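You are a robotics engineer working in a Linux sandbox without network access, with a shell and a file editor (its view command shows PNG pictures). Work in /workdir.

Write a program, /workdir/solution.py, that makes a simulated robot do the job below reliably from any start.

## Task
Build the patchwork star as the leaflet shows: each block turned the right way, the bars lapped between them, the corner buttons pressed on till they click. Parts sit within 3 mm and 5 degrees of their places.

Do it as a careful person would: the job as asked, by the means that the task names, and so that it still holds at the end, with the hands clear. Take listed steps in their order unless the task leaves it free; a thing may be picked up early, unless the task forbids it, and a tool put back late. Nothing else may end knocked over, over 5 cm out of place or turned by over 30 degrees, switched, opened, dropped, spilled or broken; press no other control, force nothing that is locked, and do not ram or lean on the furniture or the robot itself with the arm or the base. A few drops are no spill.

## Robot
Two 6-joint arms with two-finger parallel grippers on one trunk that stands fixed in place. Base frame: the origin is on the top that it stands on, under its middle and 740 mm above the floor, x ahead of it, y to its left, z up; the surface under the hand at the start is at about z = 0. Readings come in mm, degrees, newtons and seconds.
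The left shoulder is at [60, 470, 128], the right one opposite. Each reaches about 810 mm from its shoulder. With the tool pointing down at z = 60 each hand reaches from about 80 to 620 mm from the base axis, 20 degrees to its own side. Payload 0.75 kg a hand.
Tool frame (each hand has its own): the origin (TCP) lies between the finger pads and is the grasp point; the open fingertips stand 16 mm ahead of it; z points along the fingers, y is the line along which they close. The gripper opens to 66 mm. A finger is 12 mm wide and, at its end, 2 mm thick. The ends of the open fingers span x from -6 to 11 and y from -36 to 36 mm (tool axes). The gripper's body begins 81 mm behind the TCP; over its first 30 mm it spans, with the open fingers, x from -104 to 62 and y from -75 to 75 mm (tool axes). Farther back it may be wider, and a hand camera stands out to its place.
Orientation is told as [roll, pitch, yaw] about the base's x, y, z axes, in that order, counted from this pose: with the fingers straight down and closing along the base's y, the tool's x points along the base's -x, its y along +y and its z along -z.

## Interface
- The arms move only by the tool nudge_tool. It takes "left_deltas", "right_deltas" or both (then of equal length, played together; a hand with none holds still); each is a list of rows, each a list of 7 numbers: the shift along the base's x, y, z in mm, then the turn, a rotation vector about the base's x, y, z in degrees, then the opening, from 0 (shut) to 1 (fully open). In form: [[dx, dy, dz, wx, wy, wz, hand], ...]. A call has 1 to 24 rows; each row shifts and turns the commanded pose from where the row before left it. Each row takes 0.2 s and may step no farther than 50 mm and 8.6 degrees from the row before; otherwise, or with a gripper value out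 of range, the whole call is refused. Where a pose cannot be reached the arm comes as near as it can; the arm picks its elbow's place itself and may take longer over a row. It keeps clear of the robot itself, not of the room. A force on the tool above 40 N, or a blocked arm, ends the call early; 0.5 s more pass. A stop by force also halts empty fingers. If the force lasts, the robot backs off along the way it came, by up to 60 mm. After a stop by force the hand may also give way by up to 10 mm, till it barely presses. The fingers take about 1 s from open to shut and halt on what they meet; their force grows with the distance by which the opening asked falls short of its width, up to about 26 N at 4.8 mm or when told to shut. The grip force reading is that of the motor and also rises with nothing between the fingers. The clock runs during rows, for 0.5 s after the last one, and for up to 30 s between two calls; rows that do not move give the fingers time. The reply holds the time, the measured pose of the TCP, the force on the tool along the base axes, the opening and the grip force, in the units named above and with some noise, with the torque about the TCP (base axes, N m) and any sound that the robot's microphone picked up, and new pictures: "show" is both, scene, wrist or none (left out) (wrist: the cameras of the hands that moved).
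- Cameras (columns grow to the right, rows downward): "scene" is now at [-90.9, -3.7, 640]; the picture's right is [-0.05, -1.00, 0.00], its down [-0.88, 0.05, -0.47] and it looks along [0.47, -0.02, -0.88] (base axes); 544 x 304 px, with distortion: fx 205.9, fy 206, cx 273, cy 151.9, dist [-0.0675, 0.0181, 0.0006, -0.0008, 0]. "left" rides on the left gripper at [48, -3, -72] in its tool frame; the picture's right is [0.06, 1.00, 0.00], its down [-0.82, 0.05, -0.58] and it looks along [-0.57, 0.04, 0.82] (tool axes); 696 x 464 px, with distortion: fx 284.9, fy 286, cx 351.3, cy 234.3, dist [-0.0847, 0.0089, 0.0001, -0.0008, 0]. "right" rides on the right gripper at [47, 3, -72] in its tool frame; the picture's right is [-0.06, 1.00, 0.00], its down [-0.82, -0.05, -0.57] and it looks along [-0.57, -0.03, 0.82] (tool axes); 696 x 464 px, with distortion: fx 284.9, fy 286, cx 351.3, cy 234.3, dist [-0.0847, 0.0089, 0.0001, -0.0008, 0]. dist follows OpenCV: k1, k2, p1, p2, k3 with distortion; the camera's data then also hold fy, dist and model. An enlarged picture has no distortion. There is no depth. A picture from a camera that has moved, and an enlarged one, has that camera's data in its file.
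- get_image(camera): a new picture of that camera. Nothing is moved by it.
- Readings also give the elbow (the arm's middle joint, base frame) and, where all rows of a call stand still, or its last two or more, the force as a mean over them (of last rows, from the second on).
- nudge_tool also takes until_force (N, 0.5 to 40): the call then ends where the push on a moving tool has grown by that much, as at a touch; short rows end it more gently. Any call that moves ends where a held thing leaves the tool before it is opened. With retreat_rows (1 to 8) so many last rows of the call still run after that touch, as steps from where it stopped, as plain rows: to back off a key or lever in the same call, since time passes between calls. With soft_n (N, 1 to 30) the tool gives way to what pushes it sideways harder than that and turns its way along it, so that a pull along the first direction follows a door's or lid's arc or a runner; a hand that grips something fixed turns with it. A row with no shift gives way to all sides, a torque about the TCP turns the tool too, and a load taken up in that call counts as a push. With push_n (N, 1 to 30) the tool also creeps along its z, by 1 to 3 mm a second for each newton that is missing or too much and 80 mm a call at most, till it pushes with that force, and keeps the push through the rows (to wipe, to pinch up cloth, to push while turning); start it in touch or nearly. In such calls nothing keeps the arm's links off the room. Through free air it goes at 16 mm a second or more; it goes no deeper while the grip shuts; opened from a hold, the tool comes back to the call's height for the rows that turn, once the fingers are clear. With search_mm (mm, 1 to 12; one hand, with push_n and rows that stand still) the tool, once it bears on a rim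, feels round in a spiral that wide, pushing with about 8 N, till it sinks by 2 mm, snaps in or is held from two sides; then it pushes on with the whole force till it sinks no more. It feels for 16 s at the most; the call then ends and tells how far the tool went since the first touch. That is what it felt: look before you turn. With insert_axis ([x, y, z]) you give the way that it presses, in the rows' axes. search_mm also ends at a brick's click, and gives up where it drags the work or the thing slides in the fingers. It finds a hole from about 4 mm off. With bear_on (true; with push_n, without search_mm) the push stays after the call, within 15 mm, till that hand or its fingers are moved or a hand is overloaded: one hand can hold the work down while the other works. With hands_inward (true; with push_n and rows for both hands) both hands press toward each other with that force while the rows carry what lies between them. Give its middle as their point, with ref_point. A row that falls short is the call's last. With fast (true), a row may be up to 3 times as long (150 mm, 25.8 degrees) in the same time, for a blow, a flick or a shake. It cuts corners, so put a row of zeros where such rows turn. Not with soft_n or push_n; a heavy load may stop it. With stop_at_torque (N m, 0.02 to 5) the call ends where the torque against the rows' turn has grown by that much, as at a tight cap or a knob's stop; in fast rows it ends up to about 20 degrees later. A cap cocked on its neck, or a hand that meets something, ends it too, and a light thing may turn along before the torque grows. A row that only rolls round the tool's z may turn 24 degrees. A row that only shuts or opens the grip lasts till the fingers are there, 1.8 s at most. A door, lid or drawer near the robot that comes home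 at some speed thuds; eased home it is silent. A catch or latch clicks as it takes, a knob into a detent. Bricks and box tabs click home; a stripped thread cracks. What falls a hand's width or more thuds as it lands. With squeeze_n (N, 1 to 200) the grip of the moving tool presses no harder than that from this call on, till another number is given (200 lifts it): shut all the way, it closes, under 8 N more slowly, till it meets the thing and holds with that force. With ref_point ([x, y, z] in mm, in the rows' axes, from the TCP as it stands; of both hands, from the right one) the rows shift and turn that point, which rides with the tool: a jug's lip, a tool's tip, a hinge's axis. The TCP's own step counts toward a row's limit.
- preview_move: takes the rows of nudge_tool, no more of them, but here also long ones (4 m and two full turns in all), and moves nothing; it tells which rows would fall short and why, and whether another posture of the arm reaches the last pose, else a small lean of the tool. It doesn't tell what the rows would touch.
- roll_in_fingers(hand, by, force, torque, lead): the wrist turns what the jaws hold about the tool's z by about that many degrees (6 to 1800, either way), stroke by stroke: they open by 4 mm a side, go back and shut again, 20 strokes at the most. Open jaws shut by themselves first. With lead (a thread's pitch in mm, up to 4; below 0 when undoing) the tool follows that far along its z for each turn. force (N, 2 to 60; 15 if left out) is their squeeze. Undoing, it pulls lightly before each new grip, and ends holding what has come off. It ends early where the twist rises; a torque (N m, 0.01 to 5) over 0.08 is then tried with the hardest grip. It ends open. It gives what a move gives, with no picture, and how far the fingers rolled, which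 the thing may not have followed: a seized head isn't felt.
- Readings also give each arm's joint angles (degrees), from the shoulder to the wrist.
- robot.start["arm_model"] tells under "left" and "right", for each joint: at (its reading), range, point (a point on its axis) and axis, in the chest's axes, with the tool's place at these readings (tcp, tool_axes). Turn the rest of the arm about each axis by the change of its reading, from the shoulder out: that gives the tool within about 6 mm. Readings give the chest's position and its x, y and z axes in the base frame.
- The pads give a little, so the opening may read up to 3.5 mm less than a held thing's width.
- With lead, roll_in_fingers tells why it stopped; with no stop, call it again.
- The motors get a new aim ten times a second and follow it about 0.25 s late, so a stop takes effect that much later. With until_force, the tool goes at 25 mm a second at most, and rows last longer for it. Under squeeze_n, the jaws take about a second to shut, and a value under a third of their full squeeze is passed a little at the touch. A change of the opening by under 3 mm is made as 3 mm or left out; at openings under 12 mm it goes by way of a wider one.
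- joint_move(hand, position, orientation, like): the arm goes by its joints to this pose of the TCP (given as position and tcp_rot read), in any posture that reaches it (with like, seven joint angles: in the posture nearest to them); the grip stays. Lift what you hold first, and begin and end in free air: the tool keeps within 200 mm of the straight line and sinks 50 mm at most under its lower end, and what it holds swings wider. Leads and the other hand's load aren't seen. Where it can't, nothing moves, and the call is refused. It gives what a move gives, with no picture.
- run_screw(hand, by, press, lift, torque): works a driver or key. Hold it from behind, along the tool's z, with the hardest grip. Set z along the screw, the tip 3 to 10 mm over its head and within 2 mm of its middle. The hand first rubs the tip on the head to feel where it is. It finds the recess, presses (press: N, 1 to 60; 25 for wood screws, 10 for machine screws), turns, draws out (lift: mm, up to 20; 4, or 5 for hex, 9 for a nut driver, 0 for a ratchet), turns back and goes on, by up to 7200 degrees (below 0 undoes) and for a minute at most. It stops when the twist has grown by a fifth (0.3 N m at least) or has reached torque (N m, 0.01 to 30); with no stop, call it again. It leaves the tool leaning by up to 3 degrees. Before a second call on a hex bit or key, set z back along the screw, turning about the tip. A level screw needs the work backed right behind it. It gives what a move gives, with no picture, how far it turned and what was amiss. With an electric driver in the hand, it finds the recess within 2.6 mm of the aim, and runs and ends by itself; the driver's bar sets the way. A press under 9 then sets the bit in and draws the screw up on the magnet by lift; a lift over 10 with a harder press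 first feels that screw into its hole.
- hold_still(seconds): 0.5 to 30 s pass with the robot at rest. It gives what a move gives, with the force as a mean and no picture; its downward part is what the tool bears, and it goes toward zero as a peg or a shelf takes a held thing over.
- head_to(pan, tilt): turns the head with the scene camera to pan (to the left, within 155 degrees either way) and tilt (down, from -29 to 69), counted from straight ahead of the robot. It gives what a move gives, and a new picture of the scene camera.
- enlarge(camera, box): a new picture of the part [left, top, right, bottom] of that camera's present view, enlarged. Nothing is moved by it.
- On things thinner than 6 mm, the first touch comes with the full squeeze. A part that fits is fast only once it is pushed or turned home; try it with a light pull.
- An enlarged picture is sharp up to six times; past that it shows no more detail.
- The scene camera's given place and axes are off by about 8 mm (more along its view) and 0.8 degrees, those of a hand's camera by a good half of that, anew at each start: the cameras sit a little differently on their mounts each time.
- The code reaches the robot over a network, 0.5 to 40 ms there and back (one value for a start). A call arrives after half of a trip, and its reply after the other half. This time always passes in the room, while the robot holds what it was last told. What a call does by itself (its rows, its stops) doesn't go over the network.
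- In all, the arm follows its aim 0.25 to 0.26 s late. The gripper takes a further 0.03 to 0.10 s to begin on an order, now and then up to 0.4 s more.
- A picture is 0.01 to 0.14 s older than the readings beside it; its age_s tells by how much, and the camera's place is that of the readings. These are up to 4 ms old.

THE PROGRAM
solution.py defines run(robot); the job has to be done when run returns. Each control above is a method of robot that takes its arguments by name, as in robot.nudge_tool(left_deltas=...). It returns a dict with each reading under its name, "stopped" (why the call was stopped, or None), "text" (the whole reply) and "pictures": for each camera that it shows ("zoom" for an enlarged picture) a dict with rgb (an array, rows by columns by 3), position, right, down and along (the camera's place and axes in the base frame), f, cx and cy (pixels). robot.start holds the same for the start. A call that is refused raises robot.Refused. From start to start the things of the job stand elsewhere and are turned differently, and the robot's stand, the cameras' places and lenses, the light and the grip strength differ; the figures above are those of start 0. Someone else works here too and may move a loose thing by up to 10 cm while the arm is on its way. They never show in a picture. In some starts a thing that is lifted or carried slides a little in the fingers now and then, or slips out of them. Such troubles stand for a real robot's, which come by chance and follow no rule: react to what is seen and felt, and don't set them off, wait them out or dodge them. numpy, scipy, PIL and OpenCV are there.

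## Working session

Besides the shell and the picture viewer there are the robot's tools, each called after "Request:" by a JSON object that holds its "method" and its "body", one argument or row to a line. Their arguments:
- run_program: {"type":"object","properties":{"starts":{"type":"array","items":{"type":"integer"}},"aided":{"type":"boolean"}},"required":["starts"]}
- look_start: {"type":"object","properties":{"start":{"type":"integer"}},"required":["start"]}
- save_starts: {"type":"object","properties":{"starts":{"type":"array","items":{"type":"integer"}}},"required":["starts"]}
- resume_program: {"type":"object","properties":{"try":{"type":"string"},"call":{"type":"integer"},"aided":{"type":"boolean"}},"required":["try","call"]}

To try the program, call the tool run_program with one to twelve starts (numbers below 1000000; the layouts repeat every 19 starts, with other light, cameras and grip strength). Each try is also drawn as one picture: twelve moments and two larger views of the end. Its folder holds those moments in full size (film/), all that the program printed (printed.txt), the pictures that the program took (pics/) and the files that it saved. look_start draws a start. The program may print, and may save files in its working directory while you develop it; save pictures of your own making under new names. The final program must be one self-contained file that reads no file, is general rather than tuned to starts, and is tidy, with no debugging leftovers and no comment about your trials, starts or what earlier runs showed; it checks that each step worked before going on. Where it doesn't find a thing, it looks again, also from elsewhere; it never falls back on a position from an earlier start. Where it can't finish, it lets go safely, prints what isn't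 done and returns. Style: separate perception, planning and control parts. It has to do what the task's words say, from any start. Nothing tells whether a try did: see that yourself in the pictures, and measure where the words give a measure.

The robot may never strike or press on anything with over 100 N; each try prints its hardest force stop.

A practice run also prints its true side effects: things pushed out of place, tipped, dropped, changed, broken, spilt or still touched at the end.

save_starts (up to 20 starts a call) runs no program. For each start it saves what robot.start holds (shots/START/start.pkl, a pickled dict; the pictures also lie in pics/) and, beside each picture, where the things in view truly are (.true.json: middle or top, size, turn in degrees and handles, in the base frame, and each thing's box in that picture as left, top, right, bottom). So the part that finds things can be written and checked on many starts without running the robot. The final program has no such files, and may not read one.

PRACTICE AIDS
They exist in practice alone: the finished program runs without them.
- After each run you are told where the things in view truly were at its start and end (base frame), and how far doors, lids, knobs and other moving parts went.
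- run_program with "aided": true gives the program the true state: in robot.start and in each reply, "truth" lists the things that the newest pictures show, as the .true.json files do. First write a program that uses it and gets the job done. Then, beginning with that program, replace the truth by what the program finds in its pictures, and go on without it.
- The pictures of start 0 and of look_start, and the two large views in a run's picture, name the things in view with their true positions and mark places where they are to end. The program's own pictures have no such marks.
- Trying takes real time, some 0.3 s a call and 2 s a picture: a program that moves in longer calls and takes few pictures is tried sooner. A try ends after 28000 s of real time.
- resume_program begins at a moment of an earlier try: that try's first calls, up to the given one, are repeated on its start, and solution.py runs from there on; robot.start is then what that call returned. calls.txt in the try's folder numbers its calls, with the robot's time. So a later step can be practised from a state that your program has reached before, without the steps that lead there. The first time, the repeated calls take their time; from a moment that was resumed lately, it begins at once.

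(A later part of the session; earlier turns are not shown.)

```bash
cd /workdir && cat src/30_vision.py src/35_find.py src/37_track.py src/40_calibrate.py
```

```text
# ======================================================================================
# Perception: pictures and the fit of a shape's edges to them
# ======================================================================================

GAMMA = 2.2


def sample(image, pixels):
    """Red, green and blue at a two-dimensional array of pixel places."""
    return cv2.remap(image, pixels.astype(np.float32), None, cv2.INTER_LINEAR, borderMode=cv2.BORDER_REPLICATE)


def finger_corners(gap, side):
    """Corners of one finger's blade and of its root, in the tool's frame."""
    blade = ([(x, y, 16) for x in (-4, 8) for y in (0, 2)] + [(x, 0, -52) for x in (-12, 14)]
             + [(x, y, -46) for x in (-28, 30) for y in (9, 22)])
    root = [(x, y, z) for x, z in ((-28, -46), (29, -44), (29, -56), (18, -72), (-20, -72)) for y in (6, 24)]
    return [(np.array(corners) + (0, gap / 2, 0)) * (1, side, 1) for corners in (blade, root)]


class Picture:
    """A camera picture with its lens, its place in the room, and the bodies that block its view."""

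    def __init__(self, data, place, blockers=()):
        self.rgb = data["rgb"]
        self.size = np.array(self.rgb.shape[1::-1])
        self.focal = np.array([data["f"], data.get("fy", data["f"])])
        self.middle = np.array([data["cx"], data["cy"]]) - 0.5
        self.distortion = np.array(data.get("dist", np.zeros(5)), float)
        self.smooth = cv2.GaussianBlur(self.rgb.astype(np.float32), (0, 0), 0.6) + 12
        self.light = cv2.GaussianBlur((np.maximum(self.rgb, 0).astype(np.float32) / 255) ** GAMMA, (0, 0), 0.6) + 0.012
        self.place = place
        self.shadows = [cv2.convexHull(self._slopes(corners).astype(np.float32))[:, 0] for corners in blockers]

    def _slopes(self, points):
        local = carry(inverse(self.place), points)
        return local[:, :2] / np.maximum(local[:, 2:], 1e-3)

    def project(self, points):
        x, y = self._slopes(points).T
        k1, k2, p1, p2, k3 = self.distortion
        square = np.minimum(x * x + y * y, 3.5)
        gain = 1 + square * (k1 + square * (k2 + square * k3))
        bent = np.c_[x * gain + 2 * p1 * x * y + p2 * (square + 2 * x * x),
                     y * gain + 2 * p2 * x * y + p1 * (square + 2 * y * y)]
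        return bent * self.focal + self.middle

    def sees(self, points, margin=4):
        pixels, slopes = self.project(points), self._slopes(points)
        seen = (pixels > margin).all(1) & (pixels < self.size - 1 - margin).all(1)
        for hull in self.shadows:
            sides = np.roll(hull, -1, axis=0) - hull
            outward = np.c_[sides[:, 1], -sides[:, 0]] / np.linalg.norm(sides, axis=1, keepdims=True)
            seen &= (slopes @ outward.T - (hull * outward).sum(1)).max(1) > margin / self.focal[0]
        return seen

    def edges_across(self, pixels, normals, reach):
        """Places and strengths of the steps in brightness or colour along each normal."""
        steps = np.arange(-reach - 1, reach + 1.01, 0.5)
        lines = pixels[:, None] + steps[:, None] * normals[:, None]
        sideways = normals[:, None, ::-1] * (1, -1)
        profile = sum(sample(self.light, lines + k * sideways) for k in (-1.5, 0, 1.5)) / 3
        change, colour = profile[:, 2:] - profile[:, :-2], profile[:, 1:-1]
        level = np.linalg.norm(colour, axis=2)
        light = (change * colour).sum(2) / level
        strength = np.sqrt(np.maximum(12 * (change ** 2).sum(2) - 11 * light ** 2, 0))
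        before, here, after = strength[:, :-2], strength[:, 1:-1], strength[:, 2:]
        contrast = here / level[:, 1:-1] / GAMMA
        peak = (here > before) & (here >= after) & (contrast > 0.025)
        places = steps[2:-2] + 0.25 * (before - after) / np.minimum(before - 2 * here + after, -1e-9)
        return np.where(peak, places, 0), np.where(peak, np.minimum(contrast / 0.12, 1), 0)


@dataclass
class Fit:
    place: np.ndarray
    points: np.ndarray
    quality: float = 0.0


def visible_edges(picture, pieces, place, others):
    """Edge points and tangents, in the room, of pieces (shape, pose) that ride on place."""
    eye = picture.place[:3, 3]
    bodies = [(shape, place @ local) for shape, local in pieces]
    points, tangents, owners = [], [], []
    for index, (shape, where) in enumerate(bodies):
        own_points, own_tangents = shape.outline(carry(inverse(where), eye))
        points.append(carry(where, own_points))
        tangents.append(own_tangents @ where[:3, :3].T)
        owners.append(np.full(len(own_points), index))
    points, tangents, owners = np.vstack(points), np.vstack(tangents), np.concatenate(owners)
    seen = picture.sees(points)
    for index, (shape, where) in enumerate(bodies + list(others)):
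        back, open_ = inverse(where), seen & (owners != index)
        seen[open_] = ~shape.hides(carry(back, eye), carry(back, points[open_]), shrink=-0.3)
    return points[seen], tangents[seen]


def fit_edges(picture, pieces, guess, spread, others=(), reach=12):
    """Moves pieces from a guessed pose till their edges lie on the picture's.

    spread is how far the guess may be off: three shifts along and three turns about its own axes.
    reach is how far, in pixels, edges are sought; others are (shape, pose) that may hide some.
    """
    twist, stiffness = np.zeros(6), np.diag(1 / np.array(spread, float) ** 2)
    for window, blurs in ((reach, np.geomspace(reach / 2, 1.5, 6)), (5, (2, 1.4, 1)), (3, (1, 0.7, 0.7))):
        place = guess @ twist_pose(twist)
        points, tangents = visible_edges(picture, pieces, place, others)
        if len(points) < 10:
            return Fit(guess, points)
        pixels, local = picture.project(points), carry(inverse(place), points)
        along = picture.project(points + 0.1 * tangents) - pixels
        normals = along[:, ::-1] * (-1, 1) / (np.linalg.norm(along, axis=1, keepdims=True) + 1e-12)
        found, strength = picture.edges_across(pixels, normals, window)
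        slopes = np.array([((picture.project(carry(guess @ twist_pose(twist + step), local)) - pixels)
                            * normals).sum(1) for step in np.eye(6) * 0.01]).T / 0.01
        change = np.zeros(6)
        for blur in np.repeat(blurs, 3):
            votes = strength * np.exp(-0.5 * ((found - (slopes @ change)[:, None]) / blur) ** 2)
            total = votes.sum(1)
            targets, trust = (votes * found).sum(1) / (total + 1e-12), total / (total + 0.2)
            weighted = slopes.T * trust / (2 * blur) ** 2
            change = np.linalg.solve(weighted @ slopes + stiffness, weighted @ targets - stiffness @ twist)
        twist = twist + change
    return Fit(guess @ twist_pose(twist), local, float(np.mean(trust > 0.4)))


def refine(picture, pieces, guess, spread, others=(), reaches=(16, 5)):
    for reach in reaches:
        fit = fit_edges(picture, pieces, guess, spread, others, reach)
        guess = fit.place
    return fit


def stitched(tiles, focal):
    """Joins enlarged pictures of one camera into one picture's data with the given focal length."""
    corners = np.array([(np.array([(0, 0), tile["rgb"].shape[1::-1]]) - (tile["cx"], tile["cy"])) * focal / tile["f"]
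                        for tile in tiles])
    low, high = corners[:, 0].min(0), corners[:, 1].max(0)
    size = tuple(int(side) for side in high - low)
    total, weights = np.zeros(size[::-1] + (3,), np.float32), np.full(size[::-1] + (1,), 1e-6, np.float32)
    for tile, (corner, _) in zip(tiles, corners):
        scale = focal / tile["f"]
        warp = np.c_[scale * np.eye(2), corner - low + (scale - 1) / 2]
        weight = cv2.warpAffine(np.ones(tile["rgb"].shape[:2], np.float32), warp, size)[..., None]
        total += weight * cv2.warpAffine(tile["rgb"], warp, size, flags=cv2.INTER_CUBIC, borderMode=cv2.BORDER_REPLICATE)
        weights += weight
    return {"rgb": total / weights, "f": focal, "cx": -low[0], "cy": -low[1]}

# ======================================================================================
# Perception: finding things by their colours
# ======================================================================================

CELL = 2.0
LAYER = 4.5
TABLE_X, TABLE_Y = np.arange(-80, 760, CELL), np.arange(-780, 780, CELL)
UNSEEN = colour_bits("black")
LEAFLET_LEAN, LEAFLET_HEIGHT = 17.0, 320.0


def table_colour(pictures):
    """The colour of the table in one camera: the commonest nearly grey one where the table should be."""
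    spots = lattice(np.arange(80, 500, 8), np.arange(-520, 520, 8), [0])
    colours = np.vstack([sample(picture.smooth, picture.project(spots)[None])[0][picture.sees(spots)]
                         for picture in pictures])
    logs = np.log(colours)
    tints = logs[:, [0, 2]] - logs[:, [1]]
    centre, lit = np.zeros(2), logs.mean(1) > np.percentile(logs.mean(1), 90) - 0.8
    for radius in (0.16, 0.1, 0.06, 0.06):
        grey = lit & (np.linalg.norm(tints - centre, axis=1) < radius)
        centre = np.median(tints[grey], axis=0)
    return np.median(colours[grey], axis=0)


def colour_map(picture, white):
    """For each pixel, the bit of the colour that it most likely shows."""
    logs = np.log(cv2.GaussianBlur(np.maximum(picture.smooth, 1), (0, 0), 0.7) / white).astype(np.float32)
    features = np.dstack([logs[..., 0] - logs[..., 1], logs[..., 2] - logs[..., 1], logs.mean(2)])
    costs = [(((features - np.float32(middle)) / np.float32(tolerance)) ** 2).sum(2) + 2 * np.log(tolerance).sum()
             for middle, tolerance in COLOURS.values()]
    return (1 << np.argmin(costs, axis=0)).astype(np.int16)


class ColourView:
    """The colours that a picture shows at points of the room."""

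    def __init__(self, picture, white):
        self.picture = picture
        self.map = colour_map(picture, white)
        self.layers = {}

    def at(self, points):
        seen = self.picture.sees(points)
        columns, rows = np.round(self.picture.project(points[seen])).astype(int).T
        bits = np.full(len(points), UNSEEN, np.int16)
        bits[seen] = self.map[rows, columns]
        return bits

    def layer(self, height):
        """The colours on a level grid over the table."""
        level = int(round(height / LAYER))
        if level not in self.layers:
            self.layers[level] = self.at(lattice(TABLE_X, TABLE_Y, [level * LAYER])).reshape(len(TABLE_X), -1)
        return self.layers[level]

    def likeness(self, kind, place):
        """The share of a part at this place that shows its colours."""
        bits = self.at(carry(place, kind.probes))
        return np.sum(bits & kind.paint > 0) / max(np.sum(bits != UNSEEN), 0.25 * len(bits))

    def shares(self, seeds, points, wanted):
        """For each grid cell in seeds, the share of points around it that show a wanted colour."""
        hits, seen = np.zeros(len(seeds)), np.zeros(len(seeds))
        for (x, y, z), bits in zip(points, wanted):
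            found = self.layer(z).take(seeds + int(round(x / CELL)) * len(TABLE_Y) + int(round(y / CELL)), mode="clip")
            hits += found & bits > 0
            seen += found != UNSEEN
        return hits / np.maximum(seen, 0.7 * len(points))

    def candidates(self, kind, limit, allowed):
        """Level poses on the table at which the colours suit the kind, best first."""
        stride = {"board": 4, "button": 1}.get(kind.family, 2)
        wanted = ~colour_bits("grey", "black") if kind is BOARD else kind.colours
        rows, columns = stride * np.array(np.nonzero(self.layer(kind.height)[::stride, ::stride] & wanted))
        places = np.c_[TABLE_X[rows], TABLE_Y[columns], 0 * rows]
        keep = allowed(places)
        seeds, places = (rows * len(TABLE_Y) + columns)[keep], places[keep]
        best, best_yaw = np.zeros(len(seeds)), np.zeros(len(seeds))
        for yaw in np.arange(0, kind.symmetry, 10 if kind.family == "block" else 3):
            turn = level_pose(0, 0, 0, yaw)
            body = self.shares(seeds, carry(turn, kind.probes), kind.paint)
            halo = self.shares(seeds, carry(turn, kind.halo), itertools.repeat(colour_bits("grey")))
            score = (body > 0.55) * (body + 0.3 * halo)
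            best_yaw[score > best] = yaw
            best = np.maximum(best, score)
        poses = []
        while len(poses) < limit and len(best) and best.max() > 0:
            index = np.argmax(best)
            poses.append(level_pose(*places[index], best_yaw[index]))
            best[(abs(carry(inverse(poses[-1]), places)[:, :2]) < np.minimum(kind.half_size + 3, 40)).all(1)] = 0
        return poses


def on_table(places):
    return (places[:, 0] > 50) & (places[:, 0] < 620) & (abs(places[:, 1]) < 730)


def levelled(place):
    return level_pose(place[0, 3], place[1, 3], 0, yaw_of(place))


def board_guesses(view, last_pose):
    if last_pose is not None:
        yield last_pose
    for guess in view.candidates(BOARD, 3, lambda places: on_table(places) & (abs(places[:, 1]) < 400)):
        yield from (guess @ level_pose(0, 0, 0, yaw) for yaw in (0, 90, 180, 270))


def find_board(view, world):
    """The best fit of the board, with the parts that it carries, anywhere on the table."""
    best = Fit(np.eye(4), np.empty((0, 3)))
    for guess in board_guesses(view, world.board):
        fit = refine(view.picture, world.assembly(), guess, (8, 8, 8, 0.8, 0.8, 3), reaches=(12, 5))
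        best = max(best, fit, key=lambda each: each.quality)
        if best.quality > 0.93:
            break
    return best


def find_leaflets(view):
    """The standing leaflets as (shape, pose): slabs that lean back from the near edges of large pale patches."""
    pale = (view.layer(0) & colour_bits(*PALE) > 0).astype(np.uint8)
    count, labels, stats, _ = cv2.connectedComponentsWithStats(pale)
    leaflets = []
    for label in range(1, count):
        if stats[label, cv2.CC_STAT_AREA] * CELL ** 2 < 5000 or stats[label, cv2.CC_STAT_WIDTH] * CELL < 120:
            continue
        patch = labels == label
        rows, columns = np.nonzero(patch & ~np.roll(patch, 1, axis=0) & (np.cumsum(patch, axis=0) == 1))
        edge = np.c_[TABLE_X[rows], TABLE_Y[columns], 0 * rows]
        lines = [level_pose(*point, yaw) for point in edge[::4] for yaw in np.arange(-30, 30.1, 1)]
        foot = max(lines, key=lambda line: np.sum(abs(carry(inverse(line), edge)[:, 0]) < 2.5))
        local = carry(inverse(foot), edge)
        across = local[abs(local[:, 0]) < 35, 1]
        if np.ptp(across) > 100 and on_table(foot[None, :3, 3] - (60, 0, 0)).all():
            sheet = Shape([((0, across.min() - 5, -30), (80, across.max() + 5, LEAFLET_HEIGHT))], step=100)
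            leaflets.append((sheet, foot @ twist_pose((0, 0, 0, 0, LEAFLET_LEAN, 0))))
    return leaflets


def fit_part(view, kind, guess, others=(), reach=6, spread=(4, 4, 2, 0.3, 0.3, 5)):
    """Fits a part that lies on the table; returns its pose and a score from its edges and colours."""
    shifts = (0, -7, 7, -14, 14) if kind.family == "bar" else (0,)
    fits = [fit_edges(view.picture, [(kind.shape, np.eye(4))], guess @ level_pose(shift, 0), spread, others, reach)
            for shift in shifts]
    best = max(fits, key=lambda fit: fit.quality)
    return best.place, min(best.quality, view.likeness(kind, best.place) + 0.1)


def overlap(first, second):
    return second.kind.shape.distance(carry(inverse(second.place) @ first.place, first.kind.probes)).min() < -1


def find_parts(view, kinds, bodies, allowed=on_table):
    """The parts that lie on the table, clear of the bodies; kinds lists one entry for each part sought."""
    eye = view.picture.place[:3, 3]

    def in_the_open(places):
        keep = allowed(places)
        for shape, where in bodies:
            back = inverse(where)
            keep[keep] = ~shape.hides(carry(back, eye), carry(back, places[keep] + 8 * UP))
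        return keep

    found = []
    for kind in dict.fromkeys(kinds):
        for guess in view.candidates(kind, 2 * kinds.count(kind) + 3, in_the_open):
            place, score = fit_part(view, kind, guess, bodies)
            found.append((score, Part(kind, place)))
    parts, wanted = [], list(kinds)
    for score, part in sorted(found, key=lambda pair: -pair[0] - (pair[1].kind is not BUTTON)):
        if score > 0.65 and part.kind in wanted and not any(overlap(part, other) for other in parts):
            wanted.remove(part.kind)
            parts.append(part)
    return parts

# ======================================================================================
# Perception: following the board and a held part in a hand's camera
# ======================================================================================


def track_board(picture, world, others):
    """The fit of the board near its last known pose."""
    best = Fit(world.board, np.empty((0, 3)))
    for x, y in sorted(itertools.product((0, -6, 6), repeat=2), key=np.linalg.norm):
        fit = refine(picture, world.assembly(), world.board @ level_pose(x, y), (3, 3, 2, 0.3, 0.3, 1), others)
        best = max(best, fit, key=lambda each: each.quality)
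        if best.quality > 0.82:
            break
    return best


def track_held(picture, kind, guess):
    """The fit of a part in the fingers; it is taken to have tipped only where that explains the picture better."""
    pieces, spin = [(kind.shape, np.eye(4))], 0.01 if kind is BUTTON else 3
    firm = refine(picture, pieces, guess, (3, 3, 3, 0.2, 3 if kind.family == "bar" else 0.2, spin), reaches=(14, 4))
    if firm.quality > 0.9:
        return firm
    loose = refine(picture, pieces, guess, (4, 4, 4, 5, 5, spin), reaches=(28, 12, 4))
    return loose if loose.quality > firm.quality + 0.1 else firm


def track_seated(picture, kind, seat, others):
    """The fit of a part that stands on or over its seat."""
    spread = (0.5, 0.5, 3, 0.3 if kind.family == "bar" else 1, 2, 0.01 if kind is BUTTON else 0.5)
    fits = [refine(picture, [(kind.shape, np.eye(4))], shifted(seat, lift * UP), spread, others, (6, 3))
            for lift in (0, 4, 8, 12)]
    return max(fits, key=lambda fit: fit.quality)


def misplacement(kind, place, seat):
    """How far a part is from its seat: (x, y, height of its higher end, turn), along the seat's axes."""
    offset = inverse(seat) @ place
    end = abs(offset[2, 0]) * RIM if kind.family == "bar" else 0
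    return np.r_[offset[:2, 3], offset[2, 3] + end, 0 if kind is BUTTON else yaw_of(offset)]

# ======================================================================================
# Perception: learning the arms' errors from their views of the board
# ======================================================================================


def sight_board(picture, pieces, guess):
    """Fits the board in a hand camera's picture, also where the camera points some degrees off."""
    best = Fit(guess, np.empty((0, 3)))
    for turn in sorted(itertools.product((0, -4, 4, -8, 8), repeat=2), key=np.linalg.norm):
        place = picture.place @ twist_pose((0, 0, 0, *turn, 0)) @ inverse(picture.place) @ guess
        for reach in (20, 10):
            fit = fit_edges(picture, pieces, place, (20, 20, 20, 5, 5, 5), reach=reach)
            place = fit.place
        best = max(best, fit, key=lambda each: each.quality)
        if best.quality > 0.8:
            break
    return best


class Calibration:
    """Finds the errors of both arm models, and the board's true pose, that explain all views at once."""

    BOARD_SPREAD = np.array([20, 20, 0.5, 3])
    NOISE = 0.007

    def __init__(self, start, board):
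        self.models = {hand: ArmModel(start, hand) for hand in HANDS}
        self.first_board, self.shift, self.views = board, np.zeros(4), []

    @property
    def board(self):
        return self.first_board @ level_pose(*self.shift)

    def board_in_camera(self, hand, q):
        return inverse(self.models[hand].tool(q) @ self.models[hand].mount) @ self.board

    def add(self, hand, q, picture, pieces):
        fit = sight_board(picture, pieces, picture.place @ self.board_in_camera(hand, q))
        if fit.quality > 0.7:
            points = fit.points[::max(1, len(fit.points) // 25)]
            seen = carry(inverse(picture.place) @ fit.place, points)
            self.views.append((hand, q, points, seen[:, :2] / seen[:, 2:]))
            start = np.concatenate([model.errors for model in self.models.values()] + [self.shift])
            self._misfit(least_squares(self._misfit, start, max_nfev=6).x)

    def _misfit(self, values):
        for model, errors in zip(self.models.values(), np.split(values[:-4], len(HANDS))):
            model.errors = errors
        self.shift = values[-4:]
        priors = [model.errors / model.SPREAD for model in self.models.values()] + [self.shift / self.BOARD_SPREAD]
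        return np.concatenate(priors + [self._view_misfit(*view) for view in self.views])

    def _view_misfit(self, hand, q, points, slopes):
        seen = carry(self.board_in_camera(hand, q), points)
        return (seen[:, :2] / seen[:, 2:] - slopes).ravel() / self.NOISE

    def sound(self):
        """Whether each arm has had enough views, and all of them agree."""
        return (all(sum(view[0] == hand for view in self.views) >= 5 for hand in HANDS)
                and all(np.sqrt(np.mean(self._view_misfit(*view) ** 2)) < 1 for view in self.views))
```

```bash
cd /workdir && cat src/50_plan.py src/60_arm.py
```

```text
# ======================================================================================
# Planning: grips, relays and ways clear of everything on the table
# ======================================================================================

PAD_POINT = np.array([2.5, 0.0, 9.0])
TIP_REACH = 6.3
CARRY_HEIGHT = 72.0
ROBOT_FEET = [(Shape(cylinders=[(0, 0, 45, 0, 700), (60, 470, 105, 0, 150), (60, -470, 105, 0, 150)], step=100),
               np.eye(4))]


@dataclass(frozen=True)
class Handling:
    """How a family of parts is gripped; short_of_seat is left to go when the fingertips reach its neighbours."""

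    width: float
    taking_gap: float
    leaving_gap: float
    tip_height: float
    short_of_seat: float
    yaw_step: int
    lean_costs: tuple


HANDLING = {
    "block": Handling(2 * BLOCK_HALF, 66, 61, 5.5, 0, 90, ((12, 0), (24, 0), (0, 0.3), (-12, 2))),
    "bar": Handling(2 * BAR_HALF_WIDTH, 31, 24, 15, 5, 180, ((0, 0), (10, 0), (22, 3), (-12, 1))),
    "button": Handling(2 * BUTTON_RADIUS, 37, 30, 2.5, 0, 20, ((12, 0), (0, 0.3), (24, 0.3))),
}


def grip_pose(kind, yaw, lean):
    """The tool's pose in the frame of the part that it holds."""
    slant = np.radians(abs(lean))
    height = HANDLING[kind.family].tip_height + TIP_REACH * (np.cos(slant) + np.sin(slant))
    return tool_pose((0, 0, height), yaw, lean) @ pose(-PAD_POINT)


def box_points(low, high, step):
    points = lattice(*(np.linspace(a, b, int((b - a) / step) + 2) for a, b in zip(low, high)))
    return points[((points == low) | (points == high)).any(1)]


def finger_points():
    rows = []
    for z in (15.5, 13, 10, 6, 1, -5, -12, -20, -30, -40, -52):
        half, thick = 6.3 + 0.4 * (15.5 - z), np.interp(-z, (-16, 16, 52), (2, 13, 24))
        rows.append(lattice(np.linspace(-half, half, 7) + PAD_POINT[0], (0, thick), [z]))
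    return np.vstack(rows)


FINGER = finger_points()
PALM = np.vstack([box_points((-24, -76, -111), (18, 76, -78), 20), box_points((-112, -24, -135), (-30, 24, -94), 16),
                  box_points((30, -14, -110), (62, 14, -70), 16), box_points((-45, -45, -245), (45, 45, -111), 30)])


def hand_points(gap):
    finger = FINGER + (0, gap / 2, 0)
    return np.vstack([finger, finger * (1, -1, 1), PALM])


def clearance(points, bodies, enough=12.0):
    """The least distance from the points to the bodies, up to what is enough."""
    least = enough
    for shape, where in bodies:
        local = (points - where[:3, 3]) @ where[:3, :3]
        near = ((local > shape.low - least) & (local < shape.high + least)).all(1)
        if near.any():
            least = min(least, shape.distance(local[near]).min())
        if least < 0:
            break
    return least


def at_carry_height(tool, place):
    """The tool's pose straight over a part at this place, high enough to clear all that is built."""
    return shifted(tool, (CARRY_HEIGHT - place[2, 3]) * UP)


def rest_pose(hand):
    return tool_pose((280, 470 if hand == "left" else -470, 260), 0, 0)


def joint_route(first, last, fractions):
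    return [first + fraction * (last - first) for fraction in fractions]


@dataclass
class Move:
    """One hand takes a part with a grip and sets it down at a goal: on a slot, or on the table for a new grip."""

    hand: str
    part: Part
    grip: np.ndarray
    goal: np.ndarray
    slot: Slot
    cost: float


class Planner:
    RELAY_COST = 5.0

    def __init__(self, world, kinematics):
        self.world, self.kinematics = world, kinematics

    def stances(self, hand, kind, place, gap, bodies):
        """The cost of each grip (yaw, lean) with which a hand can come down on a part at this place."""
        kinematics, handling, costs = self.kinematics[hand], HANDLING[kind.family], {}
        if np.linalg.norm((place[:3, 3] - kinematics.shoulder)[:2]) > 700:
            return costs
        points, bodies = hand_points(gap), bodies + ROBOT_FEET
        for yaw, (lean, lean_cost) in itertools.product(range(0, 360, handling.yaw_step), handling.lean_costs):
            low = place @ grip_pose(kind, yaw, lean)
            tools = (low, at_carry_height(low, place))
            margin = min(kinematics.margin(kinematics.solve(tool)) for tool in tools)
            if margin > 3:
                room = clearance(np.vstack([carry(tool, points) for tool in tools]), bodies)
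                if room > 1.5:
                    costs[yaw, lean] = lean_cost / 2 + 8 / margin + 5 / room
        return costs

    def pairings(self, hand, part, takes, goal, leaves, slot):
        """Moves that join a way to take the part with a way to leave it at the goal."""
        return [Move(hand, part, grip_pose(part.kind, yaw, lean), goal @ level_pose(0, 0, 0, later - yaw), slot, a + b)
                for (yaw, lean), a in takes.items() for (later, same), b in leaves.items()
                if same == lean and (later - yaw) % part.kind.symmetry == 0]

    def takes(self, hand, part):
        gap = HANDLING[part.kind.family].taking_gap
        return self.stances(hand, part.kind, part.place, gap, self.world.bodies(without=part))

    def leaves(self, hand, slot):
        """Grips to fill a slot; the farther out the arm works, the less finely it moves."""
        handling = HANDLING[slot.kind.family]
        goal = shifted(self.world.board @ slot.local, handling.short_of_seat * UP)
        reach = np.linalg.norm((goal[:3, 3] - self.kinematics[hand].shoulder)[:2])
        costs = self.stances(hand, slot.kind, goal, handling.leaving_gap, self.world.bodies())
        return {grip: cost + reach / 100 for grip, cost in costs.items()}

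    def next_move(self, parts, slots, busy_hand):
        """The best move that brings one of the parts to one of the slots, or toward it."""
        takes = {(hand, part): self.takes(hand, part) for hand in HANDS for part in parts}
        leaves = {(hand, slot): self.leaves(hand, slot) for hand in HANDS for slot in slots}
        pairs = [(part, slot) for part in parts for slot in slots if part.kind is slot.kind]
        moves = [move for hand in HANDS for part, slot in pairs for move in
                 self.pairings(hand, part, takes[hand, part], self.world.board @ slot.local, leaves[hand, slot], slot)]
        if not moves:
            pairs.sort(key=lambda pair: min([cost for hand in HANDS for cost in takes[hand, pair[0]].values()] + [99]))
            moves = next(filter(None, (self.relays(part, slot, takes, leaves) for part, slot in pairs)), [])
        return min(moves, key=lambda move: move.cost + (move.hand != busy_hand), default=None)

    def free_spots(self, part):
        """Poses on the open table in front of the robot at which the part has room all round."""
        bodies = self.world.bodies(without=part) + ROBOT_FEET
        yaws = {"block": range(0, 360, 45), "bar": range(0, 180, 30), "button": [0]}[part.kind.family]
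        spots = [level_pose(x, y, 0, yaw) for x, y, _ in lattice(np.arange(120, 450, 40), np.arange(-320, 321, 40), [0])
                 for yaw in yaws]
        return [spot for spot in spots if clearance(carry(spot, part.kind.shape.points[::3]), bodies, 30) >= 24]

    def relays(self, part, slot, takes, leaves):
        """Moves to a spot on the table from which some hand can bring the part to the slot."""
        bodies, gap = self.world.bodies(without=part), HANDLING[part.kind.family].taking_gap
        goal, moves = self.world.board @ slot.local, []
        if not any(takes[hand, part] for hand in HANDS) or not any(leaves[hand, slot] for hand in HANDS):
            return moves
        for spot in sorted(self.free_spots(part), key=lambda each: np.linalg.norm(each[:2, 3] - (160, 0))):
            there = {hand: self.stances(hand, part.kind, spot, gap, bodies) for hand in HANDS}
            firsts = [move for hand in HANDS for move in self.pairings(hand, part, takes[hand, part], spot, there[hand], None)]
            seconds = [move.cost for hand in HANDS for move in self.pairings(hand, part, there[hand], goal, leaves[hand, slot], slot)]
            if firsts and seconds:
                moves.append(min(firsts, key=lambda move: move.cost))
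                moves[-1].cost += min(seconds)
            if len(moves) >= 16:
                break
        return moves

    def way(self, hand, first, last, points, route):
        """Stations, as joint angles, on a way from first to last on which the hand's points touch nothing."""
        kinematics, bodies = self.kinematics[hand], self.world.bodies() + ROBOT_FEET
        ends = [kinematics.forward(angles) for angles in (first, last)]

        def room(stations):
            steps = [angles for a, b in zip([first] + stations, stations)
                     for angles in route(a, b, np.linspace(0.04, 0.96, 24))]
            if min(map(kinematics.margin, steps)) < -4:
                return -np.inf
            return clearance(np.vstack([carry(kinematics.forward(angles), points) for angles in steps]), bodies, 14)

        detours = [[]]
        for shift in ((-50, 0, 20), (-100, 0, 30), (0, 0, 50), (-160, 0, 40), (60, 0, 30)):
            near_first, near_last = (kinematics.solve(shifted(tool, shift)) for tool in ends)
            detours += [vias for vias in ([near_last], [near_first], [near_first, near_last])
                        if all(kinematics.margin(via) > 0 for via in vias)]
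        best, most = [], -np.inf
        for vias in detours:
            found = room(vias + [last])
            if found > most + 1:
                best, most = vias, found
            if most >= 13:
                break
        return best + [last] if most > 0 else None

    def viewpoints(self, hand, mount, count=7):
        """Joint angles, as unlike each other as can be, from which the hand's camera sees the board."""
        kinematics, options = self.kinematics[hand], []
        points, bodies = hand_points(66), self.world.bodies() + ROBOT_FEET
        for yaw, lean, roll, distance in itertools.product(range(-180, 180, 30), (0, 20, 40), (-25, 0, 25), (210, 290)):
            turn = rotation((0, 0, yaw)) @ rotation((roll, 0, 0)) @ rotation((0, lean, 0)) @ FINGERS_DOWN
            tool = pose(self.world.board[:3, 3] - turn @ carry(mount, distance * np.array([0, -0.29, 0.96])), turn)
            angles, placed = kinematics.solve(tool), carry(tool, points)
            if (kinematics.margin(angles) > 8 and abs(angles[5]) < 150 and placed[:, 2].min() > 95
                    and clearance(placed, bodies, 50) > 45):
                options.append(angles)
        weighted = np.array(options) * (1, 1, 1, 1, 1, 0.4)
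        chosen = [np.argmin(np.linalg.norm(weighted - weighted.mean(0), axis=1))]
        while len(chosen) < count:
            chosen.append(np.argmax(np.min([np.linalg.norm(weighted - weighted[index], axis=1) for index in chosen], 0)))
        return [options[chosen[0]]] + sorted((options[index] for index in chosen[1:]), key=lambda angles: angles[5])

# ======================================================================================
# Control: one soft arm
# ======================================================================================

FULL_GAP = 66.0


class Setback(Exception):
    """A step did not work out; the job takes stock and goes on from there."""


class Arm:
    """Drives one arm to true poses, allowing for its sag and for the friction of its joints.

    The robot takes only steps of its commanded pose, so aim is an estimate of that pose as joint angles.
    A joint starts to move once its aim leads by more than its PLAY.
    """

    PLAY = np.array([0.2, 0.85, 0.5, 0.2, 0.28, 0.25])
    SAG = np.array([0, 0.16, 0.04, 0.5, 0.5, 0])
    FINEST = np.array([0.03, 0.03, 0.04, 0.08, 0.08, 0.08])
    ROW_SHIFT, ROW_TURN, ROWS = 32.0, 7.0, 24

    def __init__(self, robot, hand):
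        self.robot, self.hand = robot, hand
        self.model = ArmModel(robot.start, hand)
        self.kinematics = self.model.kinematics
        self.note(robot.start)
        self.aim = self.holding_aim(self.q)
        self.opening = min(1.0, self.gap / FULL_GAP)
        self.clicks = 0

    def note(self, reply):
        self.reply = reply
        self.q = self.kinematics.read(reply, self.hand)
        self.angles = self.model.true_angles(self.q)
        self.tool = self.kinematics.forward(self.angles)
        self.gap = reply[self.hand + "_finger_gap"]
        self.force = np.array(reply[self.hand + "_force"], float)

    def holding_aim(self, q):
        return q - self.SAG * self.kinematics.load(q)

    def command(self, aims, **options):
        """Sends one row for each aim."""
        poses = [self.kinematics.forward(aim) for aim in [self.aim] + list(aims)]
        rows = [[*map(float, last[:3, 3] - first[:3, 3]), *map(float, rotation_vector(last[:3, :3] @ first[:3, :3].T)),
                 float(self.opening)] for first, last in zip(poses, poses[1:])]
        for begin in range(0, len(rows), self.ROWS):
            part = rows[begin:begin + self.ROWS]
            self.note(self.robot.nudge_tool(**{self.hand + "_deltas": part}, **options))
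            self.aim = np.array(aims[begin + len(part) - 1])
            self.clicks += "click" in self.reply["text"]
            if self.reply["stopped"]:
                self.aim = self.q.copy()
                raise Setback(f"the {self.hand} arm was stopped: {self.reply['stopped']}")

    def follow(self, way, touching=False):
        """Moves along a list of true joint angles, one row each; in free air, learns where the aim stands."""
        expected, heading, aims = self.q, np.zeros(6), []
        for angles in way:
            goal = self.model.readings(angles)
            heading = np.sign(goal - expected) * (abs(goal - expected) > self.FINEST)
            expected = np.where(heading != 0, goal, expected)
            aims.append(self.holding_aim(expected) + self.PLAY * heading)
        before = self.q
        self.command(aims)
        if touching:
            return
        lead = self.aim - self.holding_aim(self.q)
        moved = (heading != 0) & (abs(self.q - before) > self.FINEST)
        likely = np.where(moved, 0.35 * lead + 0.65 * self.PLAY * heading, lead)
        self.aim = self.aim - lead + np.clip(likely, -1.2 * self.PLAY, 1.2 * self.PLAY)

    def rows_between(self, first, last, route, pace=1.0):
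        """True joint angles, row by row, from first to last, with a gentle end."""
        for count in itertools.count(1):
            fractions = np.arange(1, count + 1) / count
            way = route(first, last, fractions + 0.5 * fractions ** 2 * (1 - fractions))
            if any(angles is None for angles in way):
                raise Setback(f"the {self.hand} arm cannot reach that far")
            poses = [self.kinematics.forward(angles) for angles in [first] + way]
            steps = np.array([pose_twist(inverse(a) @ b) for a, b in zip(poses, poses[1:])]).reshape(-1, 2, 3)
            if (np.linalg.norm(steps, axis=2) < pace * np.array([self.ROW_SHIFT, self.ROW_TURN])).all():
                return way

    def travel(self, stations, route):
        stations = [self.angles] + list(stations)
        self.follow([angles for first, last in zip(stations, stations[1:])
                     for angles in self.rows_between(first, last, route)])

    def angles_for(self, tool):
        angles = self.kinematics.solve(tool)
        if self.kinematics.margin(angles) < -4:
            raise Setback(f"the {self.hand} arm cannot reach that far")
        return angles

    def move(self, tool, pace=0.5, touching=False):
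        self.follow(self.rows_between(self.angles, self.angles_for(tool), self.kinematics.route, pace), touching)

    def nudge(self, *twists, **options):
        """Shifts and turns the aim, one row for each twist, along the room's axes and about the tool's middle."""
        aims, tool = [], self.kinematics.forward(self.model.true_angles(self.aim))
        for twist in twists:
            tool = pose(tool[:3, 3] + twist[:3], rotation(twist[3:]) @ tool[:3, :3])
            aims.append(self.model.readings(self.angles_for(tool)))
        self.command(aims, **options)

    def settle(self, tool, tolerance=1.5, tries=4):
        """Moves to a pose close by, and corrects until the tool is there."""
        for _ in range(tries):
            error = pose_twist(inverse(self.tool) @ tool)
            if np.linalg.norm(error[:3]) < tolerance and np.linalg.norm(error[3:]) < tolerance / 2:
                break
            self.move(tool)

    def open_to(self, gap):
        self.opening = float(np.clip(gap / FULL_GAP, 0, 1))
        self.command([self.aim] * 2)

    def relax(self):
        """Stops pushing."""
        self.command([self.holding_aim(self.q)])

    def picture(self, pushing=False):
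        """A picture of the hand's camera, taken at rest."""
        self.command([self.aim if pushing else self.holding_aim(self.q)], show="wrist")
        fingers = [carry(self.tool, corners) for side in (-1, 1) for corners in finger_corners(self.gap, side)]
        return Picture(self.reply["pictures"][self.hand], self.tool @ self.model.mount, fingers)
```

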